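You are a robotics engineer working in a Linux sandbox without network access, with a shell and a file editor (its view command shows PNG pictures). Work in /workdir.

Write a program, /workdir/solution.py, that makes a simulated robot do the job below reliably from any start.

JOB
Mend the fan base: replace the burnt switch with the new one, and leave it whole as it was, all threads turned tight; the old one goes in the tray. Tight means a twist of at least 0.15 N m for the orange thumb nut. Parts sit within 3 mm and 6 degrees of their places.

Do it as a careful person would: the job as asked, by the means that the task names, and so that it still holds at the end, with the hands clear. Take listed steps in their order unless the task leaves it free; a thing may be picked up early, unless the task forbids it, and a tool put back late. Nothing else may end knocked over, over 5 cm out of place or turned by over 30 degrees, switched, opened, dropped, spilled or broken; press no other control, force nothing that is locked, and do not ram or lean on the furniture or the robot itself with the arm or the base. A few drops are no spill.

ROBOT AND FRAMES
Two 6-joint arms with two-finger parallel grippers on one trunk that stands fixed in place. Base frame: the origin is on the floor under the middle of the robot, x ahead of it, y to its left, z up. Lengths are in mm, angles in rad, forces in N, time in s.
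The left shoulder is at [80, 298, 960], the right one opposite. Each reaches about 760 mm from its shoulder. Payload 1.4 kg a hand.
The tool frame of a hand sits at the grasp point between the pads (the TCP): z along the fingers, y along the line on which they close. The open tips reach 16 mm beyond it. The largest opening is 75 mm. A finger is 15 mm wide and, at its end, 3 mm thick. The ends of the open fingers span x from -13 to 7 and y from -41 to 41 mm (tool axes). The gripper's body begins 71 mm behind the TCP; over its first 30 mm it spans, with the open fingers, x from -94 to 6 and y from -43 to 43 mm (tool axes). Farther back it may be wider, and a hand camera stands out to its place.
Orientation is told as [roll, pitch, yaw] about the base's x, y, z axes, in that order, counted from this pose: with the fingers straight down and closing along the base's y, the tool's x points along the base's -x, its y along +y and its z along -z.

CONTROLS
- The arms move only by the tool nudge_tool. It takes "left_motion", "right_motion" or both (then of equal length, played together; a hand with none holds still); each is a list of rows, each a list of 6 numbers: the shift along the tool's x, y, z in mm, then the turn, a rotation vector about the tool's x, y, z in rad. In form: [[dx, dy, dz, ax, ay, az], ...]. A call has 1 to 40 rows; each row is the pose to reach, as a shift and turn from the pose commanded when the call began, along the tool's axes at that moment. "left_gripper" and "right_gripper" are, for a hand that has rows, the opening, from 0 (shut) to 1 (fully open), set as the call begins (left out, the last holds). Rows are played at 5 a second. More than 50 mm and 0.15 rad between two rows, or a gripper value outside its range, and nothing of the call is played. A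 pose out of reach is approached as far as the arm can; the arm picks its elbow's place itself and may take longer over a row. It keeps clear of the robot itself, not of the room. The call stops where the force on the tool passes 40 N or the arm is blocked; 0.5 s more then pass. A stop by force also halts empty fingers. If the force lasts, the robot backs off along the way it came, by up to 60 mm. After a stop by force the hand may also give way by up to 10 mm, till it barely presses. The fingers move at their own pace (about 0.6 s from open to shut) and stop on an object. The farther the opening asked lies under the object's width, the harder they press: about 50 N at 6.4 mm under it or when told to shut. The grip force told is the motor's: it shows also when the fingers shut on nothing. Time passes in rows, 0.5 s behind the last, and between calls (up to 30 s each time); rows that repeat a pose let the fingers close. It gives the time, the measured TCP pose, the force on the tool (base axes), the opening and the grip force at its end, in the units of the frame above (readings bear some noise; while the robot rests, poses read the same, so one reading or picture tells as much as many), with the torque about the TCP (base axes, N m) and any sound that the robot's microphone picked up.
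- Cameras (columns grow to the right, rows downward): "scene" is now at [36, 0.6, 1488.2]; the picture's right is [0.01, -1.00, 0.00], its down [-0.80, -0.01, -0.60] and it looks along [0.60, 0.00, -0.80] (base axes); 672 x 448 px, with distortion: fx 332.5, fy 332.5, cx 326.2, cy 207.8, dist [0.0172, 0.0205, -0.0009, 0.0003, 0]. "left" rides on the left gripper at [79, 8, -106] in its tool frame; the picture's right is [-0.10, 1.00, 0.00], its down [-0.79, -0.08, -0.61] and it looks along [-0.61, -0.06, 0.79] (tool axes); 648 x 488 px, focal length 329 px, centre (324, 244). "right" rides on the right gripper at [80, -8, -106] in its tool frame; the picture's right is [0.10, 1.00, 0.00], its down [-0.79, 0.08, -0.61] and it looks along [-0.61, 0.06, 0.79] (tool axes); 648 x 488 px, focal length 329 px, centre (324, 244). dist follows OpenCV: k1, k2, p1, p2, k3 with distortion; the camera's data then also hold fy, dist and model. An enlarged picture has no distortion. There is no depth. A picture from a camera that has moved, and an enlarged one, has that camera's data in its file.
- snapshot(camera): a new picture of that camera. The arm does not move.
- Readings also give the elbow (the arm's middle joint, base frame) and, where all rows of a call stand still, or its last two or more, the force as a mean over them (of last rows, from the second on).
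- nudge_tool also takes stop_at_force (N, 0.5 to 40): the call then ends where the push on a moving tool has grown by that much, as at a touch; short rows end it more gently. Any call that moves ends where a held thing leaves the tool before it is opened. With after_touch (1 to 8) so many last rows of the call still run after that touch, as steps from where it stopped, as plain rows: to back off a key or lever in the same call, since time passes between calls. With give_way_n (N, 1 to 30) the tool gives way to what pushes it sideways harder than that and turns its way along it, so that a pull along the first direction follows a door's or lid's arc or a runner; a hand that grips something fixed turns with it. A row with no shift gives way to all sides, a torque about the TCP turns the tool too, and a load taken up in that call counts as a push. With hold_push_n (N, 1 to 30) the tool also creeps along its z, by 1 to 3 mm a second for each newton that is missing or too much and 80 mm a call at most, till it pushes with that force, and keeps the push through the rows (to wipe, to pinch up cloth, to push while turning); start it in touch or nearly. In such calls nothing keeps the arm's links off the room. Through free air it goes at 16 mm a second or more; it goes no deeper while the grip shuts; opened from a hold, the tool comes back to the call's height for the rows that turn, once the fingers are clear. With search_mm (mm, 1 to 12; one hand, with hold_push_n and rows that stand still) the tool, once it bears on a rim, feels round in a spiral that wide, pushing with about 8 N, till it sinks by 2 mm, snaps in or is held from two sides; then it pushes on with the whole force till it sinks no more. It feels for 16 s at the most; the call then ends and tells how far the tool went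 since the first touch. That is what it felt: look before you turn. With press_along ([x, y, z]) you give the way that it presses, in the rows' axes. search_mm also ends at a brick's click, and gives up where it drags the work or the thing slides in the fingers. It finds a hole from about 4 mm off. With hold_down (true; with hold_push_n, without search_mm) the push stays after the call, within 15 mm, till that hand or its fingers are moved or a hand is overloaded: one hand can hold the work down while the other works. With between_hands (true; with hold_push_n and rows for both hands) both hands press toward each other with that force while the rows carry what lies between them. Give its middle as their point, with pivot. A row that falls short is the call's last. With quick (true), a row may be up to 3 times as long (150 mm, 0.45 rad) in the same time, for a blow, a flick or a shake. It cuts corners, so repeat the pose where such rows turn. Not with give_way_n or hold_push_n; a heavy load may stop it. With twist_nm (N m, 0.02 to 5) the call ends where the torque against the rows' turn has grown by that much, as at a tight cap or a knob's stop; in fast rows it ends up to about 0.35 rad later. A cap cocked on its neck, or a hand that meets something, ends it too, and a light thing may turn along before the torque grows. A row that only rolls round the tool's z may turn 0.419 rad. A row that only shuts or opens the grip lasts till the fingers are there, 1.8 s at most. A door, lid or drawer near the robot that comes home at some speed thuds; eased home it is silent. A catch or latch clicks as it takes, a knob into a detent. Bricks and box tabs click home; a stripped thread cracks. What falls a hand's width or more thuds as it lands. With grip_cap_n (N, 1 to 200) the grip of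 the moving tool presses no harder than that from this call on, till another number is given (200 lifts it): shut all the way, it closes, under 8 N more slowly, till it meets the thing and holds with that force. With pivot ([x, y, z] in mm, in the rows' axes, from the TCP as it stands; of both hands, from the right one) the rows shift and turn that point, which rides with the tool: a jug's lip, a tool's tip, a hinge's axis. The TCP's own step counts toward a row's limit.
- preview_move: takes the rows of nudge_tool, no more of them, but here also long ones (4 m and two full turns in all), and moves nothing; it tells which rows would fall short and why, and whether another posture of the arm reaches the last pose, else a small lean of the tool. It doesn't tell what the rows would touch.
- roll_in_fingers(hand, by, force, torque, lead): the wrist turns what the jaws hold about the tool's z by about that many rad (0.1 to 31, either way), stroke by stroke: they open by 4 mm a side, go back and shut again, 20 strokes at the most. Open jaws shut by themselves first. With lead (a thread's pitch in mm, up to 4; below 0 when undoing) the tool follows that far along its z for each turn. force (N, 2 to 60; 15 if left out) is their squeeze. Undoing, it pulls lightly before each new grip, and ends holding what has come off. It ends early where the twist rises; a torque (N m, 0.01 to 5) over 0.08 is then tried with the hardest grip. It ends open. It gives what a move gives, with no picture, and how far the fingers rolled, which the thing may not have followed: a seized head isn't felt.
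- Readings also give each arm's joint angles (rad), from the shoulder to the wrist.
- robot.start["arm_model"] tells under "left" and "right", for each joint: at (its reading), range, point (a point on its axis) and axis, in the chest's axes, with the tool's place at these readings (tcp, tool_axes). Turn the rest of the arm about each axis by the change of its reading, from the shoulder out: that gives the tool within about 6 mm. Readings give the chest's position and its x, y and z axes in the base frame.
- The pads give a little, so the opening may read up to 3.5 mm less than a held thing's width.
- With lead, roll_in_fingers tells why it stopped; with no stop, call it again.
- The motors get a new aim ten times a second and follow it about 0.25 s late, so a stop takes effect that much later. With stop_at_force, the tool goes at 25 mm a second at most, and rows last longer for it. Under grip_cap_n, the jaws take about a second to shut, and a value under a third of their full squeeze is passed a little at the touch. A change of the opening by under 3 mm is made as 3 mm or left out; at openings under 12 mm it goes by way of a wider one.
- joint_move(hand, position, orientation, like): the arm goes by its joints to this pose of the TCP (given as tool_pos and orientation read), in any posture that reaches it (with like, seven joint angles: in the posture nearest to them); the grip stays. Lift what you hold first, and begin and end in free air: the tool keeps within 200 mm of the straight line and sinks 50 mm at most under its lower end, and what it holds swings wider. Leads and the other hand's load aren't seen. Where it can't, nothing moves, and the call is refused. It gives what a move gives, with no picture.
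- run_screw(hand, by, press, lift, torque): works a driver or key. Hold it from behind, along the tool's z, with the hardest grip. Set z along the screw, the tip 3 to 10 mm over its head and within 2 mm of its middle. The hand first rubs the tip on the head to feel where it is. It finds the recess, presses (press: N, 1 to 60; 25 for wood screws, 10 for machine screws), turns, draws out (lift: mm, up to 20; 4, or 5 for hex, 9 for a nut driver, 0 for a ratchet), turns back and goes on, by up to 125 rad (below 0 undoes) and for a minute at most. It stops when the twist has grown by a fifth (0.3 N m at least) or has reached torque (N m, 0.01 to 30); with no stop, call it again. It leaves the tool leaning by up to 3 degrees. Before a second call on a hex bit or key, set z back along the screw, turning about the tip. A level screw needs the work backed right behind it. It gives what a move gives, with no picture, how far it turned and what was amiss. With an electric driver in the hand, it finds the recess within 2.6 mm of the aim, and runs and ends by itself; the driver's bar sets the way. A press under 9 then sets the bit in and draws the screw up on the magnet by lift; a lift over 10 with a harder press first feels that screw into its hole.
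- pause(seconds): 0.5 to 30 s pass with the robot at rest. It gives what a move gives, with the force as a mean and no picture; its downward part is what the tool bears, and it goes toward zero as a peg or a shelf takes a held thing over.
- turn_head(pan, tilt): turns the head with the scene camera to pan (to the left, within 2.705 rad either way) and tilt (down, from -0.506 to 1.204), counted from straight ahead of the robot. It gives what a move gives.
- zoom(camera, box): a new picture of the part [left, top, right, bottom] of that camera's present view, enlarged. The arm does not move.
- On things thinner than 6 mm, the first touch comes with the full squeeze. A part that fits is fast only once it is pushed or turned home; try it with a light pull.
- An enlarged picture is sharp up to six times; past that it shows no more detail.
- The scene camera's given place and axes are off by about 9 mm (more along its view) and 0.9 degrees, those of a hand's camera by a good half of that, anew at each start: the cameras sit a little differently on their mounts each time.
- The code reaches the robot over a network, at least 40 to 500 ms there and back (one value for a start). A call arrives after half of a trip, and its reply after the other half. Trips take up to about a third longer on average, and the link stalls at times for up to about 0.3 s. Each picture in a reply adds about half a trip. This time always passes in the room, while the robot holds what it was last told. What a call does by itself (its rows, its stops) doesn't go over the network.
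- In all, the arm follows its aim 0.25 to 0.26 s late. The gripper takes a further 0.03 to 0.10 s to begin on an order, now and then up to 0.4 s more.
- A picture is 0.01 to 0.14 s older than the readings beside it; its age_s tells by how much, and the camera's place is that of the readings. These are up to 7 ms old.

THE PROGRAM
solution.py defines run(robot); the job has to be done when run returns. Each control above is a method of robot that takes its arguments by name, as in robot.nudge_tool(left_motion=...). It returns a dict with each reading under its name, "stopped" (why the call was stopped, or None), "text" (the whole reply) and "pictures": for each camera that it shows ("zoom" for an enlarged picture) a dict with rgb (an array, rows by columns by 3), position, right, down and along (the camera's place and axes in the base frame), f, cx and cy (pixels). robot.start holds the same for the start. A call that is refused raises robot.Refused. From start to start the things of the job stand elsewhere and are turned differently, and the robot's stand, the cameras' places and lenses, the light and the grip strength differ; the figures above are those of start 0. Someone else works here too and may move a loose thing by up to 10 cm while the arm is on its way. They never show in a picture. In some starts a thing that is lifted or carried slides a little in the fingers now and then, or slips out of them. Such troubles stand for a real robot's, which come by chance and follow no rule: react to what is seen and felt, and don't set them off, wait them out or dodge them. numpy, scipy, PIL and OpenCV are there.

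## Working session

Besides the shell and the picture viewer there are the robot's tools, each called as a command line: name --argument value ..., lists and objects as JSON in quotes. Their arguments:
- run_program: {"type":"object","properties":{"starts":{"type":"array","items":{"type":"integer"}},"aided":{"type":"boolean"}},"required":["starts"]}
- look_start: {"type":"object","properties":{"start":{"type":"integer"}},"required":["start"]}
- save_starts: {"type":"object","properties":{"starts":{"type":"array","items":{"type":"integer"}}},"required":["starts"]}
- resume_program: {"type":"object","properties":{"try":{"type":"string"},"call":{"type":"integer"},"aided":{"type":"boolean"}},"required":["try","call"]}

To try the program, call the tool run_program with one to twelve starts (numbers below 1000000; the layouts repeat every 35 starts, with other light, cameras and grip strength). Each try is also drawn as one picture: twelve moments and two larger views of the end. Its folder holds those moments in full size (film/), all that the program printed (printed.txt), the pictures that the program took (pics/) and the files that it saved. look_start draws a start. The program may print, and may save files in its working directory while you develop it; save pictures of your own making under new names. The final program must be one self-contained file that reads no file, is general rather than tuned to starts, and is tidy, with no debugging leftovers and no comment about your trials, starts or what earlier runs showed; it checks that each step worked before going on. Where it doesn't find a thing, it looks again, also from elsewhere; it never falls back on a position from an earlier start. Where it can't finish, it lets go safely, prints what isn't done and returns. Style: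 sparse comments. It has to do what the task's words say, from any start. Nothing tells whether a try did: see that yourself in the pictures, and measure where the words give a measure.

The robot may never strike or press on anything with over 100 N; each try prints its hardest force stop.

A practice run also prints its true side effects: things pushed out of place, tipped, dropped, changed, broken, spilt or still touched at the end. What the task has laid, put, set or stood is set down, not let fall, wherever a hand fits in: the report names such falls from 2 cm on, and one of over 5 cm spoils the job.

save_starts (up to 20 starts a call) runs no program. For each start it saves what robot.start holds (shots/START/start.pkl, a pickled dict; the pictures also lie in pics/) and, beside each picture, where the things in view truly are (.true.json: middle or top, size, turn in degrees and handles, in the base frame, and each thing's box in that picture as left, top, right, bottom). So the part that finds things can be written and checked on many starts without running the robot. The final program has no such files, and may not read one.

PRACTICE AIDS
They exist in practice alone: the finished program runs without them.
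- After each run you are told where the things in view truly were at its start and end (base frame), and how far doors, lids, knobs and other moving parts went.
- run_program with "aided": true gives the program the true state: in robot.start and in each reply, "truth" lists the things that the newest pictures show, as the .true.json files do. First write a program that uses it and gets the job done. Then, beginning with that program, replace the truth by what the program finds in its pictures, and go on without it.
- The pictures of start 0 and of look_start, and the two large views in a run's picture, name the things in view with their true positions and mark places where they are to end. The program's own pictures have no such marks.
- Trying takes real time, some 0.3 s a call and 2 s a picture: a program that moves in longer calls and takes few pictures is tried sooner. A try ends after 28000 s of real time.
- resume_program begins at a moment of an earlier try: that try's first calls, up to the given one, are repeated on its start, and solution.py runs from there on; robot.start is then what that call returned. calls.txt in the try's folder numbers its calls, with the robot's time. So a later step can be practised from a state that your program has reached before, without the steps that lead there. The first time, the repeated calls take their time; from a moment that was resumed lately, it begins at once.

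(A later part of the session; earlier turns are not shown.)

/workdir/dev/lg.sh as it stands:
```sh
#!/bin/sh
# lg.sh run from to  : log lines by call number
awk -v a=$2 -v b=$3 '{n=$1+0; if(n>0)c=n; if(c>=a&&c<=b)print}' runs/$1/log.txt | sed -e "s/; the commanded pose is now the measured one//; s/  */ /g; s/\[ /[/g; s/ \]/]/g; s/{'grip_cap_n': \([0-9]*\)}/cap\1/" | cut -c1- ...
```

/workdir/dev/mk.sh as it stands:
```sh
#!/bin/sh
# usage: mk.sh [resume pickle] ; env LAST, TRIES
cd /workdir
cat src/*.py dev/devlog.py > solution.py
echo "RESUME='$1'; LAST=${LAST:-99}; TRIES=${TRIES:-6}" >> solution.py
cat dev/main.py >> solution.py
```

```bash
cd /workdir; cat src/i_hands.py
```

```text
# ---------------------------------------------------------------- handling parts

def loose_at(thing, sigmas):
    """The covariance of a thing's pose, from sigmas along and about the room's axes through its middle."""
    return spread_about(inv(thing.pose) @ shift(*thing.middle), sigmas)


class Hands:
    """Finds, takes, carries and puts down parts, with one arm at a time."""

    def __init__(self, room):
        self.room = room

    def load(self, arm):
        return next((part for part in self.room.parts if part.arm is arm), None)

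    def travel(self, arm, goal, opening=None):
        part, skin = self.load(arm), hand_skin(arm.hand, max(arm.width, opening or 0))
        if part:
            skin = np.r_[skin, apply(part.in_hand, part.skin)]
        path = route(arm, self.room.terrain(), goal, skin)
        arm.trim, arm.aim = np.zeros(6), goal
        arm.follow(path[:1] + path + path[-1:] + [goal], opening, rest=1, step=22, turn=0.14)

    def rest(self, arm):
        if not arm.resting:
            self.travel(arm, arm.pose_at(Q_REST))
            arm.resting = True

    def use(self, arm):
        """Gets the other arm out of the way; an arm's first task is to see how it stands to the base."""
        room = self.room
        for other in room.arms:
            if other is not arm:
                self.rest(other)
        if arm.fixed_at is None:
            tool, _ = vantage(room, arm, apply(room.base.pose, [0, 0, 80]), 250, [room.base] + room.parts)
            if tool is not None:
                self.travel(arm, tool, 75)
                if not self.orient(arm):
                    raise Trouble(f'the {arm.hand} hand does not see the base')

    # ------------------------------------------------------------ looking

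    def orient(self, arm, view=None):
        base = self.room.base
        return arm.sight(view or arm.picture(), base.shape, base.pose, self.room.blockers(base)) is not None

    def found(self, part, T, doubt):
        level = self.room.lying(part, T)
        part.pose, part.lost, part.doubt = T if level is None else level, False, doubt
        self.room.note_seat(part)

    def spot(self, view, part, close_up, doubt):
        """Looks for a part in a picture, and in enlarged parts of it."""
        room = self.room
        if not part.small and room.find_moved(view, part):
            self.found(part, part.pose, doubt)
            return True
        for at in room.hints(view, part)[:3] if part.small or not view.hand else []:
            T = room.recognise(close_up([at], 1.8 * part.shape.radius), part, at)
            if T is not None:
                self.found(part, room.borne(part, T, view.cam[:3, 3]), doubt)
                return True
        return False

    def look_for(self, arm, part):
        view = arm.picture()
        self.orient(arm, view)
        return self.spot(view, part, arm.close_up, 4)

    def look_at(self, point, part):
        """Looks for a part round a point, with the hand that gets the better view."""
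        views = [(arm, *vantage(self.room, arm, point, 190 if part.small else 280, [part])) for arm in self.room.arms]
        arm, tool, _ = min(views, key=lambda view: view[2])
        if tool is None:
            return False
        self.use(arm)
        self.travel(arm, tool, 75)
        return self.look_for(arm, part)

    def search(self, part):
        """Looks for a part with the hand that is out, then with the head, then in the places that the head cannot see."""
        room = self.room
        if any(self.look_for(arm, part) for arm in room.arms if not arm.resting):
            return
        for arm in room.arms:
            self.rest(arm)
        view = room.face(room.base.middle if part.pose is None else part.middle)
        if self.spot(view, part, room.scene, 7):
            if part.small:
                self.look_at(part.middle, part)
        elif not any(self.look_at(point, part) for point in room.hints(view, part)[:4] + room.unseen(view, part)):
            raise Trouble(f'the {part.name} is not to be found')

    def locate(self, arm, part, within):
        """Sees just where a part lies that is expected within so many mm; False if this hand does not see it at all."""
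        room = self.room
        self.orient(arm)
        view = arm.close_up(apply(part.pose, part.shape.corners), 8 + 2.5 * within)
        level, turn = room.lying(part, part.pose, 2 * DEG, 1) is not None, min(within / part.shape.radius, 0.12)
        loose = loose_at(part, [within, within] + ([0.3, .004, .004] if level else [within, turn, turn]) + [turn])
        others = room.obstacles(view, part)
        T = arm.sight(view, part.shape, part.pose, placed(others, view.cam), loose, lambda fit: part.matches(view, fit, others))
        if T is None:
            part.lost = not self.look_for(arm, part)
        else:
            T = view.cam @ part.right_way(view, inv(view.cam) @ T, others)
            level = room.lying(part, T, 4 * DEG, 3)
            part.pose, part.doubt, part.lost = T if level is None else level, 4, False
            trace('located', part.name, part.pose)  # DEV
            room.note_seat(part)
        return not part.lost

    def confirm(self, arm, part, within):
        """Sees where a part has been left, from elsewhere if need be."""
        if not self.locate(arm, part, within):
            self.search(part)

    def locate_tray(self, arm):
        """Sees just where the tray stands, and gives how it has moved."""
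        room, tray, before = self.room, self.room.tray, self.room.tray.pose
        view = arm.picture()
        T = arm.sight(view, tray.shape, tray.pose, room.blockers(tray), loose_at(tray, [5, 5, 1, .004, .004, .04]))
        if T is not None:
            tray.pose = raised(levelled(T), room.table - T[2, 3])
            return tray.pose @ inv(before)
        if not room.find_moved(view, tray):
            self.rest(arm)
            room.find_tray(room.face(tray.middle))
        raise Trouble('the tray is not where it was')

    def measure(self, part):
        """Sees how a part sits in the fingers."""
        arm = part.arm
        view = arm.close_up(apply(arm.pose @ part.in_hand, part.shape.corners), 10)
        pads, others = inv(part.in_hand) @ shift(z=8), self.room.obstacles(view, part)
        for wide in (1, 3):
            spread = spread_about(pads, np.array([1.5 * wide, 0.4, 1.5 * wide, .012, .06 * wide, .012]))
            fit = track(view, part.shape, inv(arm.mount) @ part.in_hand, spread, others)
            trace('measure', part, view, fit)  # DEV
            if part.matches(view, fit, others):
                part.in_hand = arm.mount @ part.right_way(view, fit.T, others)
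                return True
        return False

    def observe(self, part):
        """Sees how a held part stands to the base."""
        oriented = self.orient(part.arm)
        self.measure(part)
        if not oriented or part is self.room.cover:
            self.observe_from_above(part)

    def observe_from_above(self, part):
        """The same with the head's camera, for a part that hides the base from the hand's."""
        room, T = self.room, part.arm.pose @ part.in_hand
        if not room.frame.inside(room.frame.pixel(T[:3, 3]), 90):
            room.face(room.base.middle)
        view = room.scene(np.r_[apply(T, part.shape.corners), apply(room.base.pose, room.base.shape.corners)], 10)
        spread = spread_about(inv(T) @ shift(*T[:3, 3]), [2.5, 2.5, 1.5, .008, .008, .02])
        back = inv(view.cam)
        fit = track(view, part.shape, back @ T, spread, placed(room.robot_solids(), back))
        trace('above', part, view, fit)  # DEV
        if fit.count > 30 and fit.share > 0.45:
            part.arm.amend((view.cam @ fit.T - T)[:3, 3])
            part.in_hand = inv(part.arm.pose) @ view.cam @ fit.T

    # ------------------------------------------------------------ taking and letting go

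    def headroom(self, part, tool):
        """How far the tool has to rise for its tips to be over the part."""
        return apply(part.pose, part.shape.corners)[:, 2].max() - apply(tool, [1, 0, 16])[2] + 4

    def check_grip(self, arm, part, width):
        if not -4.5 < arm.width - width < 1.3:
            raise Trouble(f'the fingers missed the {part.name}')

    def between_pads(self, arm, part, T):
        """A part's pose in the tool frame, once the pads have shut on it at T."""
        held = inv(arm.pose) @ T
        line = held[1, :3]
        axis = unit(line * [1, 1, 0] + [0, 0, round(line[2])]) if part in self.room.nuts else unit(np.round(line))
        R = held[:3, :3] if line @ axis < np.cos(14 * DEG) else swing(held[:3, :3] @ axis, Y_AXIS) @ held[:3, :3]
        pads, across = apply(inv(held), [1, 0, 11]), part.shape.corners @ R[1]
        return pose(R, [1, 0, 11] - R @ pads + Y_AXIS * (R[1] @ pads - (across.min() + across.max()) / 2))

    def hold(self, arm, part, in_hand, width):
        part.arm, part.in_hand, part.width, part.seated, part.lost = arm, in_hand, width, False, False

    def take(self, part, arm, grip, width, opening):
        """Picks a part up; False if it lies so far from where it was thought that the grip has to be chosen anew."""
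        self.use(arm)
        planned, seated = part.pose, part.seated
        over = self.headroom(part, planned @ grip)
        self.travel(arm, raised(planned @ grip, over + 22), opening)
        for height, within in ((over, part.doubt), (0, 2)):
            if not (self.orient(arm) if seated else self.locate(arm, part, within)):
                raise Trouble(f'the {part.name} is not to be seen from the hand')
            moved, turned_by = gap(planned, part.pose)
            if moved > 7 or turned_by > 7 * DEG or part.seated != seated:
                return False
            arm.aim = part.pose @ grip
            arm.settle(raised(arm.aim, height), 1.2 if height else 0.7, 9 if height else over)
        arm.shut(part.squeeze)
        self.check_grip(arm, part, width)
        held = self.between_pads(arm, part, part.pose)
        if not arm.pull(32):
            raise Trouble(f'the {part.name} does not come loose')
        self.hold(arm, part, held, width)
        arm.follow([raised(arm.aim, part.lift)], rest=1, step=8)
        self.measure(part)
        return True

    def let_go(self, part):
        arm = part.arm
        arm.relax()
        part.pose = arm.pose @ part.in_hand
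        arm.open(part.opening(part.width))
        part.arm = None
        arm.follow([raised(arm.pose, self.headroom(part, arm.pose) + 12)], rest=1, step=8)

    def put_down(self, part, target, in_tray=False):
        arm, room = part.arm, self.room
        self.travel(arm, raised(target, 45 if in_tray else 25) @ inv(part.in_hand))
        self.orient(arm)
        self.measure(part)
        if in_tray:
            target = self.locate_tray(arm) @ target
        arm.aim = target @ inv(part.in_hand)
        if not np.isfinite(ease(arm, room.terrain(), raised(arm.aim, 6)[None], part.opening(part.width), 20)[0]):
            raise Trouble(f'the {part.name} has slid in the fingers')
        arm.settle(raised(arm.aim, 8), 2)
        arm.sink(raised(arm.aim, 8), 30, 4)
        if arm.force[2] < 4 or (arm.pose @ part.in_hand)[2, 3] > target[2, 3] + 9:
            raise Trouble(f'the {part.name} did not meet the table where expected')
        self.let_go(part)
        level = room.lying(part, part.pose, 25 * DEG)
        part.pose = part.pose if level is None or in_tray else level
        self.confirm(arm, part, 3)

    def recover(self):
        """Gets the hand that is out into free air, and notes if it has lost what it held."""
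        for arm in self.room.arms:
            part = self.load(arm)
            if arm.resting:
                continue
            if arm.aim is not None:
                arm.shunned.append(arm.aim)
            try:
                if part:
                    arm.shut(part.squeeze)
                if part and abs(arm.width - part.width) > 5:
                    part.width = arm.width
                    if arm.width < 10 or not self.measure(part):
                        part.pose, part.arm, part.lost = arm.pose @ part.in_hand, None, True
                if not self.load(arm):
                    arm.open(min(75, max(arm.width + 10, 30)))
                if arm.pose[2, 3] < self.room.table + 170 and arm.pull(32):
                    arm.follow([raised(arm.pose, 20)], rest=1, step=8)
            except Trouble as trouble:
                print(trouble)
```

```bash
cd /workdir; LAST=1 TRIES=8 sh dev/mk.sh; cat dev/main.py; cat src/f_arm.py
```

```text
def run(robot):
    robot=Counted(robot); t0=time.process_time()
    R=ROOM[0]=Room(robot); J=Repair(R); first=0; truth_frame(robot)
    if RESUME:
        d=pickle.load(open(RESUME,'rb')); restore(R,d); resync_all(R); first=d['step']
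    try:
        for k,(name,*step) in enumerate(J.steps()):
            if k<first: continue
            if k>=LAST: break
            log('=====',k,name)
            J.insist(*step,tries=TRIES)
            checkpoint(k+1)
        J.insist(J.withdraw,tries=3)
        print('done',CALLS[0],'troubles',TROUBLES)
    except Exception as e:
        log(traceback.format_exc()); print('failed',k,CALLS[0],repr(e),TROUBLES)
    log('cpu',time.process_time()-t0)


# ---------------------------------------------------------------- one arm

STIFFNESS = 2.4
MOST_TRIM = np.array([12, 12, 12, .06, .06, .06])


def convincing(fit):
    return fit.count > 24 and fit.share > (0.4 if fit.count > 40 else 0.75)


class Arm:
    """Moves an arm by true poses. Its readings are off by joint angles and a shift, which pictures keep track of."""

    def __init__(self, robot, hand):
        self.robot, self.hand = robot, hand
        self.mount = TOLD_MOUNT[hand]
        self.error = np.zeros(9)
        self.doubt = np.diag(np.square([.02, .02, .02, .04, .04, .04, 8, 8, 11]))
        self.fixed_at = None
        self.trim = np.zeros(6)
        self.heard = ''
        self.resting = False
        self.frame, self.aim, self.shunned = None, None, []
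        self.take(robot.start)
        self.cmd = self.reading

    def take(self, reply):
        h = self.hand
        self.reply = reply
        self.reading = pose(Rotation.from_euler('xyz', reply[h + '_orientation']).as_matrix() @ FINGERS_DOWN, reply[h + '_tool_pos'])
        self.width = reply[h + '_width']
        self.force = np.array(reply.get(h + '_mean force', reply[h + '_wrist_force']), float)
        self.torque = np.array(reply[h + '_ft_torque'], float)
        self.heard += reply.get('heard') or ''

    def true_of(self, reading):
        return shift(*self.error[6:]) @ forward(self.hand, solve_arm(self.hand, reading) + self.error[:6])

    def joints_for(self, T, least_bend=0.):
        return solve_arm(self.hand, shift(*-self.error[6:]) @ T, least_bend) - self.error[:6]

    def pose_at(self, q):
        return shift(*self.error[6:]) @ forward(self.hand, q + self.error[:6])

    def reading_for(self, T):
        return forward(self.hand, self.joints_for(T))

    @property
    def pose(self):
        return self.true_of(self.reading)

    def spare(self, T):
        """The least travel that any joint has left at a pose; negative out of reach."""
        q = self.joints_for(T)
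        return np.minimum(q - Q_LOW, Q_HIGH - q).min(-1)

    def rows(self, commands):
        return {self.hand + '_motion': [untwist(inv(self.cmd) @ P).tolist() for P in commands]}

    def resync(self):
        """After a stop, the commanded pose is not quite the one that is read: makes it so."""
        h, reply, self.cmd = self.hand, self.reply, self.reading
        try:
            self.take(self.robot.joint_move(hand=h, position=reply[h + '_tool_pos'], orientation=reply[h + '_orientation'],
                                            like=reply[h + '_joint angles']))
        except self.robot.Refused as refusal:
            trace('refused', refusal)  # DEV
            pass

    def send(self, commands, grip=None, **options):
        """Plays the commands; gives True if a twist stop that was asked for ended them."""
        if grip is not None:
            options[self.hand + '_gripper'] = float(np.clip(grip / 75, 0, 1))
        self.resting = False
        for i in range(0, len(commands), 40):
            part = [eased(self.hand, P) for P in commands[i:i + 40]]
            reply = self.robot.nudge_tool(**self.rows(part), **options)
            self.take(reply)
            short = any(float(mm) > 2 for mm in re.findall(r'short by ([\d.]+) mm', reply['text']))
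            self.cmd = part[-1]
            trace('send', self, len(part), grip, options)  # DEV
            if reply['stopped'] or short:
                self.resync()
                if 'twist_nm' in options and any(word in (reply['stopped'] or '') for word in ('twist', 'torque')):
                    return True
                self.trim = np.zeros(6)
                raise Trouble(f"the {self.hand} arm: {reply['stopped'] or 'out of reach'}")
        return False

    def follow(self, poses, grip=None, wait=0, rest=0, step=25., turn=0.12, **options):
        """Goes through true poses on straight lines, after wait rows and before rest rows of standing still."""
        commands, last = [self.cmd] * wait, self.cmd
        for T in poses:
            R = self.reading_for(T)
            commands += between(last, pose(rot(self.trim[3:]) @ R[:3, :3], R[:3, 3] + self.trim[:3]), step, turn)
            last = commands[-1]
        return self.send(commands + [last] * rest, grip, **options)

    def shut(self, force):
        self.send([self.cmd] * 2, 0, grip_cap_n=force)

    def open(self, width):
        self.send([self.cmd] * 2, width)

    def miss(self, T):
        now = self.pose
        return np.r_[T[:3, 3] - now[:3, 3], rotvec(T[:3, :3] @ now[:3, :3].T)]

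    def steer(self, T, gains):
        self.trim = np.clip(self.trim + np.multiply(gains, self.miss(T)), -MOST_TRIM, MOST_TRIM)

    def settle(self, T, near=0.7, top=9.):
        """Comes down to a pose in steps, so that the joints' friction acts one way, and steers by the readings."""
        for limit in (2 * near, np.inf):
            for k, height in enumerate([*np.linspace(top, 0, max(4, int(top / 6))), 0, 0]):
                self.follow([raised(T, height)], rest=int(k == 0))
                if self.force[2] > 16:
                    raise Trouble(f'the {self.hand} hand has met something on its way down')
                miss = self.miss(T)
                off, askew = np.abs(miss[:3]).max(), np.linalg.norm(miss[3:]) > DEG
                if height == 0 and off < near and not askew:
                    return
                self.steer(raised(T, height), 0.7 * np.array([1, 1, k > 0 and (height > 0 or miss[2] < 0)] + [askew] * 3))
            if off < limit:
                return
            top = 9.

    def sink(self, T, depth, push, step=2.):
        """Goes down from T in steps until the upward force reaches push or something snaps; gives the pose then aimed at."""
        for down in np.arange(step, depth + step, step):
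            height = self.pose[2, 3]
            self.follow([raised(T, -down)])
            if self.force[2] > push or 'snap' in self.heard:
                break
            if self.pose[2, 3] < height - step / 3:
                self.steer(T, [0.5, 0.5, 0, 0, 0, 0])
        return raised(T, -down)

    def feel_in(self):
        """Feels round under a light push until what is held drops over the peg that it bears on."""
        self.take(self.robot.nudge_tool(**self.rows([self.cmd] * 4), hold_push_n=6, search_mm=4, press_along=(-self.pose[2, :3]).tolist()))
        trace('felt', self.reply.get(f'the {self.hand} tool went since the first touch'), self.reply['stopped'])  # DEV
        self.resync()
        self.aim = self.pose

    def pull(self, force):
        """Draws upward with no more than that force; gives whether the hand came up."""
        command, height = self.cmd, self.pose[2, 3]
        for up in np.arange(5, 24 + force / 1.5, 3):
            self.send([raised(command, up)])
            if self.force[2] < -force:
                break
            if self.pose[2, 3] > height + 6 and self.force[2] > -8:
                return True
        self.send([command])
        return False

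    def relax(self):
        """Gives way until hardly any force is left."""
        for _ in range(4):
            self.send([shift(*np.clip(self.force / STIFFNESS, -15, 15)) @ self.cmd])
            if np.linalg.norm(self.force) < 4.5:
                return

    def picture(self, box=None):
        if box is None:
            view = View(self.robot.snapshot(camera=self.hand)['pictures'][self.hand], self.frame)
        else:
            view = View(self.robot.zoom(camera=self.hand, box=box)['pictures']['zoom'], self.frame)
        self.reading = view.reading = view.told @ inv(TOLD_MOUNT[self.hand])
        view.cam = self.pose @ self.mount
        view.hand = placed(hand_solids(self.width), inv(self.mount))
        return view

    def close_up(self, P, margin):
        """An enlarged picture of some points in the room."""
        frame = copy.copy(self.frame)
        frame.cam = self.pose @ self.mount
        return self.picture(frame.box(P, margin))

    def calibrate(self, view):
        self.frame = view
        for _ in range(3):
            mount, share = find_mount(view, self.hand, self.width)
            trace('mount', self, mount, share)  # DEV
            if share > 0.5:
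                self.mount = mount
                return True
            view = self.picture()
        return False

    def amend(self, by):
        """Takes in that the hand is truly that far from where it was thought to be."""
        self.error[6:] += by
        self.doubt[6:, 6:] += np.outer(by, by)

    def sight(self, view, shape, place, blockers, loose=np.zeros((6, 6)), good=convincing):
        """Corrects the arm's error by a thing in the view, whose place is known but for the covariance loose.

        Gives where the thing then is, or None if it is not seen."""
        doubt = self.doubt.copy()
        if self.fixed_at is not None:
            d, a = gap(self.fixed_at, view.reading)
            doubt += np.diag(np.square([.003] * 6 + [0.7] * 3)) * (0.2 + min(d / 100 + a, 3.))
        tool = self.true_of(view.reading)
        q = solve_arm(self.hand, view.reading) + self.error[:6]
        J = -adjoint(inv(place) @ tool) @ np.c_[jacobian(self.hand, q), np.r_[tool[:3, :3].T, np.zeros((3, 3))]]
        own, back = J @ doubt @ J.T, inv(tool @ self.mount)
        fit = track(view, shape, back @ place, own + loose, placed(blockers, back))
        trace('sight', self, view, fit, back @ place, shape)  # DEV
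        if not good(fit):
            return None
        place = place @ twist(loose @ np.linalg.solve(own + loose, untwist(inv(back @ place) @ fit.T)))
        for _ in range(3):
            seen = self.true_of(view.reading) @ self.mount @ fit.T
            self.error += doubt @ J.T @ np.linalg.solve(own, untwist(inv(place) @ seen))
        noise = np.linalg.inv(fit.info + 1e-9 * np.eye(6)) + loose + 1e-3 * own
        self.doubt = np.linalg.inv(np.linalg.inv(doubt) + J.T @ np.linalg.solve(noise, J))
        self.fixed_at = view.reading
        view.cam = self.true_of(view.reading) @ self.mount
        return place
```

run_program --starts '[37]' --aided true

```text
start 37: the program ran to its end; ended at 45 s after 17 calls; force stops 0; side effects: none; picture: runs/031_start37/film.png
truly, at the start (base frame, mm): black base cover middle [480.0, 150.0, 838.0], turned -90.0 degrees; new switch middle [346.0, -177.0, 748.0], turned -168.0 degrees; orange thumb nut middle [424.0, 218.0, 828.0], turned -90.0 degrees; orange thumb nut middle [536.0, 82.0, 828.0], turned -90.0 degrees; scrap top [506.0, -118.0, 744.0], turned -169.0 degrees; switch block middle [370.0, -90.0, 745.0], turned -90.0 degrees; tray middle [506.0, -118.0, 754.0], turned -169.0 degrees
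truly, at the end (base frame, mm): black base cover middle [480.0, 150.0, 838.0], turned -90.0 degrees; new switch middle [346.0, -177.0, 748.0], turned -168.0 degrees; orange thumb nut middle [424.0, 218.0, 828.0], turned -90.0 degrees; orange thumb nut middle [536.0, 82.0, 828.0], turned -90.0 degrees; scrap top [506.0, -118.0, 744.0], turned -169.0 degrees; bulb housing middle [460.0, -698.0, 781.0], turned -65.0 degrees; bulb housing middle [460.0, -780.0, 781.0], turned -105.0 degrees; housing board middle [460.0, -780.0, 751.0], turned -90.0 degrees
done 17 troubles []
```

```bash
cd /workdir; TRIES=8 sh dev/mk.sh; rm -rf /tmp/src_032; cp -r src /tmp/src_032
```

```text
(no output)
```

run_program --starts '[37,50,59,40,35,58,61,57,42,41]' --aided true

```text
start 37: the program ran to its end; ended at 1571 s after 934 calls; force stops 0; side effects: none; picture: runs/032_start37/film.png
truly, at the start (base frame, mm): black base cover middle [480.0, 150.0, 838.0], turned -90.0 degrees; new switch middle [346.0, -177.0, 748.0], turned -168.0 degrees; orange thumb nut middle [424.0, 218.0, 828.0], turned -90.0 degrees; orange thumb nut middle [536.0, 82.0, 828.0], turned -90.0 degrees; scrap top [506.0, -118.0, 744.0], turned -169.0 degrees; switch block middle [370.0, -90.0, 745.0], turned -90.0 degrees; tray middle [506.0, -118.0, 754.0], turned -169.0 degrees
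truly, at the end (base frame, mm): black base cover middle [480.0, 150.0, 838.0], turned -90.0 degrees; orange thumb nut middle [424.0, 218.0, 828.0], turned 7.0 degrees; orange thumb nut middle [536.0, 82.0, 828.0], turned -90.0 degrees; burnt switch middle [506.0, -118.0, 755.0], turned -50.0 degrees; scrap top [506.0, -118.0, 744.0], turned -170.0 degrees; bulb housing middle [460.0, -698.0, 781.0], turned -65.0 degrees; bulb housing middle [460.0, -780.0, 781.0], turned -105.0 degrees; housing board middle [460.0, -780.0, 751.0], turned -90.0 degrees
done 934 troubles []

start 50: the program ran to its end; ended at 1894 s after 896 calls; force stops 0; side effects: none; picture: runs/032_start50/film.png
truly, at the start (base frame, mm): black base cover middle [380.0, 100.0, 838.0], turned -90.0 degrees; new switch middle [211.0, 95.0, 748.0], turned 142.0 degrees; orange thumb nut middle [324.0, 168.0, 828.0], turned -90.0 degrees; orange thumb nut middle [436.0, 32.0, 828.0], turned -90.0 degrees; scrap top [362.0, -181.0, 744.0], turned 84.0 degrees; switch block middle [270.0, -140.0, 745.0], turned -90.0 degrees; tray middle [362.0, -181.0, 754.0], turned 84.0 degrees; leaflet middle [685.0, 21.0, 873.0], turned -99.0 degrees
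truly, at the end (base frame, mm): black base cover middle [381.0, 99.0, 838.0], turned -90.0 degrees; orange thumb nut middle [324.0, 168.0, 828.0], turned -62.0 degrees; orange thumb nut middle [436.0, 32.0, 828.0], turned -166.0 degrees; burnt switch middle [362.0, -181.0, 755.0], turned -96.0 degrees; scrap top [362.0, -181.0, 744.0], turned 84.0 degrees; bulb housing middle [360.0, -748.0, 781.0], turned -65.0 degrees; bulb housing middle [360.0, -830.0, 781.0], turned -105.0 degrees; housing board middle [360.0, -830.0, 751.0], turned -90.0 degrees
done 896 troubles [359, 381]

start 59: the program ran to its end; ended at 1622 s after 787 calls; force stops 0; side effects: none; picture: runs/032_start59/film.png
truly, at the start (base frame, mm): black base cover middle [380.0, 150.0, 838.0], turned -90.0 degrees; new switch middle [229.0, 36.0, 748.0], turned 1.0 degrees; orange thumb nut middle [324.0, 218.0, 828.0], turned -90.0 degrees; orange thumb nut middle [436.0, 82.0, 828.0], turned -90.0 degrees; scrap top [410.0, -92.0, 744.0], turned 102.0 degrees; tray middle [410.0, -92.0, 754.0], turned 102.0 degrees; switch block middle [270.0, -90.0, 745.0], turned -90.0 degrees; leaflet middle [639.0, 250.0, 873.0], turned -99.0 degrees
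truly, at the end (base frame, mm): black base cover middle [381.0, 150.0, 838.0], turned -90.0 degrees; orange thumb nut middle [324.0, 218.0, 828.0], turned -130.0 degrees; orange thumb nut middle [436.0, 82.0, 828.0], turned -18.0 degrees; burnt switch middle [408.0, -90.0, 755.0], turned -79.0 degrees; scrap top [410.0, -92.0, 744.0], turned 101.0 degrees; bulb housing middle [360.0, -698.0, 781.0], turned -65.0 degrees; bulb housing middle [360.0, -780.0, 781.0], turned -105.0 degrees; housing board middle [360.0, -780.0, 751.0], turned -90.0 degrees; bulb housing middle [360.0, -862.0, 781.0], turned -50.0 degrees
done 787 troubles [616]

start 40: the program ran to its end; ended at 954 s after 472 calls; force stops 0; side effects: none; picture: runs/032_start40/film.png
truly, at the start (base frame, mm): black base cover middle [410.0, -127.0, 838.0], turned -135.0 degrees; new switch middle [193.0, -272.0, 748.0], turned -147.0 degrees; orange thumb nut middle [419.0, -40.0, 828.0], turned -135.0 degrees; orange thumb nut middle [402.0, -215.0, 828.0], turned -135.0 degrees; scrap top [258.0, -323.0, 744.0], turned -128.0 degrees; tray middle [258.0, -323.0, 754.0], turned -128.0 degrees; switch block middle [163.0, -219.0, 745.0], turned -135.0 degrees; leaflet middle [589.0, -303.0, 873.0], turned -128.0 degrees
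truly, at the end (base frame, mm): battery carrier middle [292.0, 2.0, 747.0], turned -133.0 degrees; slim battery middle [292.0, 2.0, 769.0], turned -134.0 degrees; black base cover middle [400.0, -588.0, 762.0], turned -134.0 degrees; new switch middle [193.0, -272.0, 748.0], turned -147.0 degrees; orange thumb nut middle [389.0, 69.0, 748.0], turned -58.0 degrees; orange thumb nut middle [380.0, -347.0, 748.0], turned -165.0 degrees; burnt switch middle [258.0, -325.0, 755.0], turned -114.0 degrees; scrap top [258.0, -323.0, 744.0], turned -128.0 degrees; switch block middle [163.0, -219.0, 745.0], turned -135.0 degrees; tray middle [258.0, -323.0, 754.0], turned -128.0 degrees; leaflet middle [589.0, -303.0, 873.0], turned -128.0 degrees
failed 6 469 Trouble(Trouble('the right arm: out of reach')) [351, 360, 387, 410, 425, 436, 457, 465]

start 35: the program ran to its end; ended at 2196 s after 1199 calls; force stops 0; side effects: none; picture: runs/032_start35/film.png
truly, at the start (base frame, mm): black base cover middle [530.0, 150.0, 838.0], turned -90.0 degrees; new switch middle [526.0, -195.0, 748.0], turned 176.0 degrees; orange thumb nut middle [474.0, 218.0, 828.0], turned -90.0 degrees; orange thumb nut middle [586.0, 82.0, 828.0], turned -90.0 degrees; scrap top [550.0, -104.0, 744.0], turned -175.0 degrees; switch block middle [420.0, -90.0, 745.0], turned -90.0 degrees; tray middle [550.0, -104.0, 754.0], turned -175.0 degrees
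truly, at the end (base frame, mm): black base cover middle [529.0, 150.0, 838.0], turned -90.0 degrees; orange thumb nut middle [474.0, 218.0, 828.0], turned 12.0 degrees; orange thumb nut middle [586.0, 82.0, 828.0], turned -95.0 degrees; burnt switch middle [550.0, -104.0, 755.0], turned -40.0 degrees; scrap top [551.0, -105.0, 744.0], turned -175.0 degrees; bulb housing middle [510.0, -698.0, 781.0], turned -65.0 degrees; bulb housing middle [510.0, -780.0, 781.0], turned -105.0 degrees
done 1199 troubles []

start 58: the program ran to its end; ended at 1458 s after 835 calls; force stops 0; side effects: none; picture: runs/032_start58/film.png
truly, at the start (base frame, mm): black base cover middle [445.0, -163.0, 838.0], turned -135.0 degrees; new switch middle [211.0, -136.0, 748.0], turned 171.0 degrees; orange thumb nut middle [454.0, -75.0, 828.0], turned -135.0 degrees; orange thumb nut middle [437.0, -250.0, 828.0], turned -135.0 degrees; scrap top [276.0, -335.0, 744.0], turned 4.0 degrees; tray middle [276.0, -335.0, 754.0], turned 4.0 degrees; switch block middle [198.0, -255.0, 745.0], turned -135.0 degrees; leaflet middle [665.0, -372.0, 873.0], turned -145.0 degrees
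truly, at the end (base frame, mm): black base cover middle [447.0, -163.0, 838.0], turned -135.0 degrees; orange thumb nut middle [454.0, -75.0, 828.0], turned -126.0 degrees; orange thumb nut middle [437.0, -250.0, 828.0], turned 53.0 degrees; burnt switch middle [277.0, -334.0, 755.0], turned -102.0 degrees; scrap top [276.0, -335.0, 744.0], turned 4.0 degrees; tray middle [276.0, -335.0, 754.0], turned 4.0 degrees; switch block middle [198.0, -255.0, 745.0], turned -135.0 degrees
done 835 troubles []

start 61: the program ran to its end; ended at 1444 s after 770 calls; force stops 0; side effects: none; picture: runs/032_start61/film.png
truly, at the start (base frame, mm): black base cover middle [410.0, -127.0, 838.0], turned -135.0 degrees; new switch middle [242.0, -56.0, 748.0], turned -172.0 degrees; orange thumb nut middle [419.0, -40.0, 828.0], turned -135.0 degrees; orange thumb nut middle [402.0, -215.0, 828.0], turned -135.0 degrees; scrap top [262.0, -403.0, 744.0], turned -135.0 degrees; tray middle [262.0, -403.0, 754.0], turned -135.0 degrees; switch block middle [163.0, -219.0, 745.0], turned -135.0 degrees; leaflet middle [577.0, -375.0, 873.0], turned -141.0 degrees
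truly, at the end (base frame, mm): black base cover middle [409.0, -128.0, 838.0], turned -135.0 degrees; new switch middle [403.0, -134.0, 784.0], turned -135.0 degrees; orange thumb nut middle [419.0, -40.0, 828.0], turned -118.0 degrees; orange thumb nut middle [402.0, -215.0, 828.0], turned -1.0 degrees; burnt switch middle [262.0, -405.0, 755.0], turned -120.0 degrees; scrap top [262.0, -403.0, 744.0], turned -135.0 degrees; tray middle [262.0, -403.0, 754.0], turned -135.0 degrees; leaflet middle [577.0, -375.0, 873.0], turned -141.0 degrees; switch block middle [163.0, -219.0, 745.0], turned -135.0 degrees
done 770 troubles []

start 57: the program ran to its end; ended at 1482 s after 758 calls; force stops 0; side effects: none; picture: runs/032_start57/film.png
truly, at the start (base frame, mm): black base cover middle [430.0, 100.0, 838.0], turned -90.0 degrees; new switch middle [282.0, 53.0, 748.0], turned 133.0 degrees; orange thumb nut middle [374.0, 168.0, 828.0], turned -90.0 degrees; orange thumb nut middle [486.0, 32.0, 828.0], turned -90.0 degrees; scrap top [461.0, -146.0, 744.0], turned 162.0 degrees; switch block middle [320.0, -140.0, 745.0], turned -90.0 degrees; tray middle [461.0, -146.0, 754.0], turned 162.0 degrees
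truly, at the end (base frame, mm): black base cover middle [431.0, 99.0, 838.0], turned -90.0 degrees; orange thumb nut middle [374.0, 168.0, 828.0], turned -112.0 degrees; orange thumb nut middle [486.0, 32.0, 828.0], turned 157.0 degrees; burnt switch middle [460.0, -146.0, 755.0], turned -108.0 degrees; scrap top [461.0, -146.0, 744.0], turned 162.0 degrees; bulb housing middle [410.0, -748.0, 781.0], turned -65.0 degrees; bulb housing middle [410.0, -830.0, 781.0], turned -105.0 degrees
done 758 troubles []

start 42: the program ran to its end; ended at 866 s after 348 calls; force stops 0; side effects: none; picture: runs/032_start42/film.png
truly, at the start (base frame, mm): black base cover middle [480.0, 150.0, 838.0], turned -90.0 degrees; new switch middle [597.0, 115.0, 748.0], turned 90.0 degrees; orange thumb nut middle [424.0, 218.0, 828.0], turned -90.0 degrees; orange thumb nut middle [536.0, 82.0, 828.0], turned -90.0 degrees; scrap top [477.0, -85.0, 744.0], turned -106.0 degrees; switch block middle [370.0, -90.0, 745.0], turned -90.0 degrees; tray middle [477.0, -85.0, 754.0], turned -106.0 degrees
truly, at the end (base frame, mm): battery carrier middle [373.0, 612.0, 747.0], turned 104.0 degrees; slim battery middle [373.0, 612.0, 769.0], turned 104.0 degrees; black base cover middle [421.0, 452.0, 762.0], turned 104.0 degrees; burnt switch middle [477.0, -86.0, 755.0], turned -17.0 degrees; scrap top [477.0, -85.0, 744.0], turned -106.0 degrees; tray middle [477.0, -85.0, 754.0], turned -106.0 degrees; switch block middle [370.0, -90.0, 745.0], turned -90.0 degrees; leaflet middle [780.0, 98.0, 873.0], turned -74.0 degrees; bulb housing middle [460.0, -698.0, 781.0], turned -65.0 degrees; bulb housing middle [460.0, -780.0, 781.0], turned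 -105.0 degrees; housing board middle [460.0, -780.0, 751.0], turned -90.0 degrees
failed 6 348 Trouble(Trouble('no hand can take the new switch to its place')) [323, 327, 331, 334, 338, 342, 346, 347]

start 41: the program ran to its end; ended at 1822 s after 1061 calls; force stops 0; side effects: none; picture: runs/032_start41/film.png
truly, at the start (base frame, mm): black base cover middle [530.0, 150.0, 838.0], turned -90.0 degrees; new switch middle [444.0, 3.0, 753.0], turned 110.0 degrees; orange thumb nut middle [474.0, 218.0, 828.0], turned -90.0 degrees; orange thumb nut middle [586.0, 82.0, 828.0], turned -90.0 degrees; scrap top [559.0, -83.0, 744.0], turned -94.0 degrees; switch block middle [420.0, -90.0, 745.0], turned -90.0 degrees; tray middle [559.0, -83.0, 754.0], turned -94.0 degrees
truly, at the end (base frame, mm): black base cover middle [531.0, 149.0, 838.0], turned -90.0 degrees; orange thumb nut middle [474.0, 218.0, 828.0], turned -116.0 degrees; orange thumb nut middle [586.0, 82.0, 828.0], turned -131.0 degrees; burnt switch middle [558.0, -85.0, 755.0], turned -19.0 degrees; scrap top [559.0, -83.0, 744.0], turned -94.0 degrees; bulb housing middle [510.0, -698.0, 781.0], turned -65.0 degrees
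done 1061 troubles [349, 387, 419, 447]
```

```bash
cd /workdir; cat dev/ev.sh; sh dev/ev.sh 032_start40 325 472 200 | head -120
```

```text
#!/bin/sh
# ev.sh run [from] [to]: events only
sh /workdir/dev/lg.sh $1 ${2:-0} ${3:-99999} 400 | grep "=====\|TROUBLE\|PLAN\|PLACE\|SEAT\|ENTER\|TIGHT\|STARTED\|recognise\|search\|stopped" | sed -e 's/ thumb nut//; s/.* [lr] n[0-9]* .*stopped.: .\(.*\)/  & /; s/lag.*stopped.: /ST /' | cut -c1-${4:-125}
 332 PLACE burnt switch [27.2 -240.1 11.1] tilt 0.0 yaw -68.6 True
===== 6 fit the new switch
 350 PLAN new switch from [-45.3 -251.1 8.2] tilt 90.0 yaw -101.8 right width 23.3 31.299999999999997 roll -8 lean -15 cost 18.89 stops
 351 TROUBLE the right arm: out of reach
 355 PLAN new switch from [-45.3 -251.1 8.2] tilt 90.0 yaw -101.8 right width 23.3 31.299999999999997 roll -8 lean -15 cost 20.39 stops
 360 recognise new switch 0.74 0.03 
 360 TROUBLE the new switch is not to be seen from the hand
 366 recognise new switch 0.38 0.33 
 370 recognise new switch 0.76 0.9 [-44. -256.1 5.2] tilt 89.8 yaw -101.5 TRUE [-50.9 -256. 8.] t90 err [1.2 -5.2 -2.9]
 373 recognise new switch 0.7 0.72 [-45.6 -251. 7.6] tilt 88.2 yaw -102.4 TRUE [-50.9 -256. 8.] t90 err [-0.4 -0.1 -0.3]
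 373 PLAN new switch from [-45.6 -251. 8.2] tilt 90.0 yaw -101.6 left width 23.3 31.299999999999997 roll -8 lean -20 cost 21.76 stops
 387 recognise new switch 0.79 0.39 
 387 TROUBLE the new switch is not to be seen from the hand
 395 recognise new switch 0.66 0.17 
 400 recognise new switch 0.76 0.84 [-44.3 -256.3 5.3] tilt 89.9 yaw -101.7 TRUE [-50.9 -256. 8.] t90 err [0.9 -5.4 -2.7]
 403 recognise new switch 0.7 0.66 [-45.9 -250.9 6.9] tilt 88.8 yaw -99.5 TRUE [-50.9 -256. 8.] t90 err [-0.7 0. -0.8]
 403 PLAN new switch from [-45.8 -250.9 8.2] tilt 90.0 yaw -101.6 left width 23.3 31.299999999999997 roll -8 lean -15 cost 20.79 stops
 410 recognise new switch 0.79 0.16 
 410 TROUBLE the new switch is not to be seen from the hand
 416 recognise new switch 0.71 0.42 
 421 recognise new switch 0.76 0.88 [-44.2 -256.3 5.2] tilt 90.0 yaw -101.8 TRUE [-50.9 -256. 8.] t90 err [1. -5.4 -2.9]
 424 recognise new switch 0.71 0.64 [-45.5 -251. 6.5] tilt 89.0 yaw -98.5 TRUE [-50.9 -256. 8.] t90 err [-0.3 -0.1 -1.1]
 424 PLAN new switch from [-45.4 -250.9 8.2] tilt 90.0 yaw -101.3 right width 23.3 31.299999999999997 roll 0 lean -5 cost 22.12 stops
 425 TROUBLE the right arm: out of reach
 429 PLAN new switch from [-45.4 -250.9 8.2] tilt 90.0 yaw -101.3 left width 23.3 31.299999999999997 roll -8 lean -15 cost 22.2 stops
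 436 recognise new switch 0.78 0.27 
 436 TROUBLE the new switch is not to be seen from the hand
 444 recognise new switch 0.64 0.09 
 449 recognise new switch 0.75 0.9 [-43.9 -256.3 4.7] tilt 90.1 yaw -101.8 TRUE [-50.9 -256. 8.] t90 err [1.3 -5.4 -3.3]
 452 recognise new switch 0.7 0.69 [-45.5 -250.7 7.4] tilt 88.2 yaw -102.7 TRUE [-50.9 -256. 8.] t90 err [-0.3 0.2 -0.6]
 452 PLAN new switch from [-45.5 -250.7 8.2] tilt 90.0 yaw -101.6 right width 23.3 31.299999999999997 roll -8 lean -15 cost 22.55 stops
 457 recognise new switch 0.73 0.24 
 457 TROUBLE the new switch is not to be seen from the hand
 464 recognise new switch 0.7 0.78 [-44.6 -248.6 7.8] tilt 90.6 yaw -102.2 TRUE [-50.9 -256. 8.] t90 err [0.6 2.4 -0.3]
 464 PLAN new switch from [-44.6 -248.6 8.2] tilt 90.0 yaw -102.0 right width 23.3 31.299999999999997 roll 0 lean -5 cost 22.52 stops
 465 TROUBLE the right arm: out of reach
```

```bash
cd /workdir; sh dev/ev.sh 032_start42 0 30 200 | head -40;  sh dev/ev.sh 032_start42 300 350 200 | head -80
```

```text
===== 0 find the parts
 7 search leaflet 0.98 [303.7 -52.2 -0.6] tilt 0.0 yaw 15.3
 7 search tray 0.73 [-4.2 -234.7 0.] tilt 0.0 yaw 73.6
 22 recognise new switch 0.41 0.22 
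 305 PLACE burnt switch [-10. -232.9 11.1] tilt 0.0 yaw -16.4 True
===== 6 fit the new switch
 323 TROUBLE no hand can take the new switch to its place
 327 TROUBLE no hand can take the new switch to its place
 331 TROUBLE no hand can take the new switch to its place
 334 TROUBLE no hand can take the new switch to its place
 338 TROUBLE no hand can take the new switch to its place
 342 TROUBLE no hand can take the new switch to its place
 346 TROUBLE no hand can take the new switch to its place
 347 TROUBLE no hand can take the new switch to its place
```

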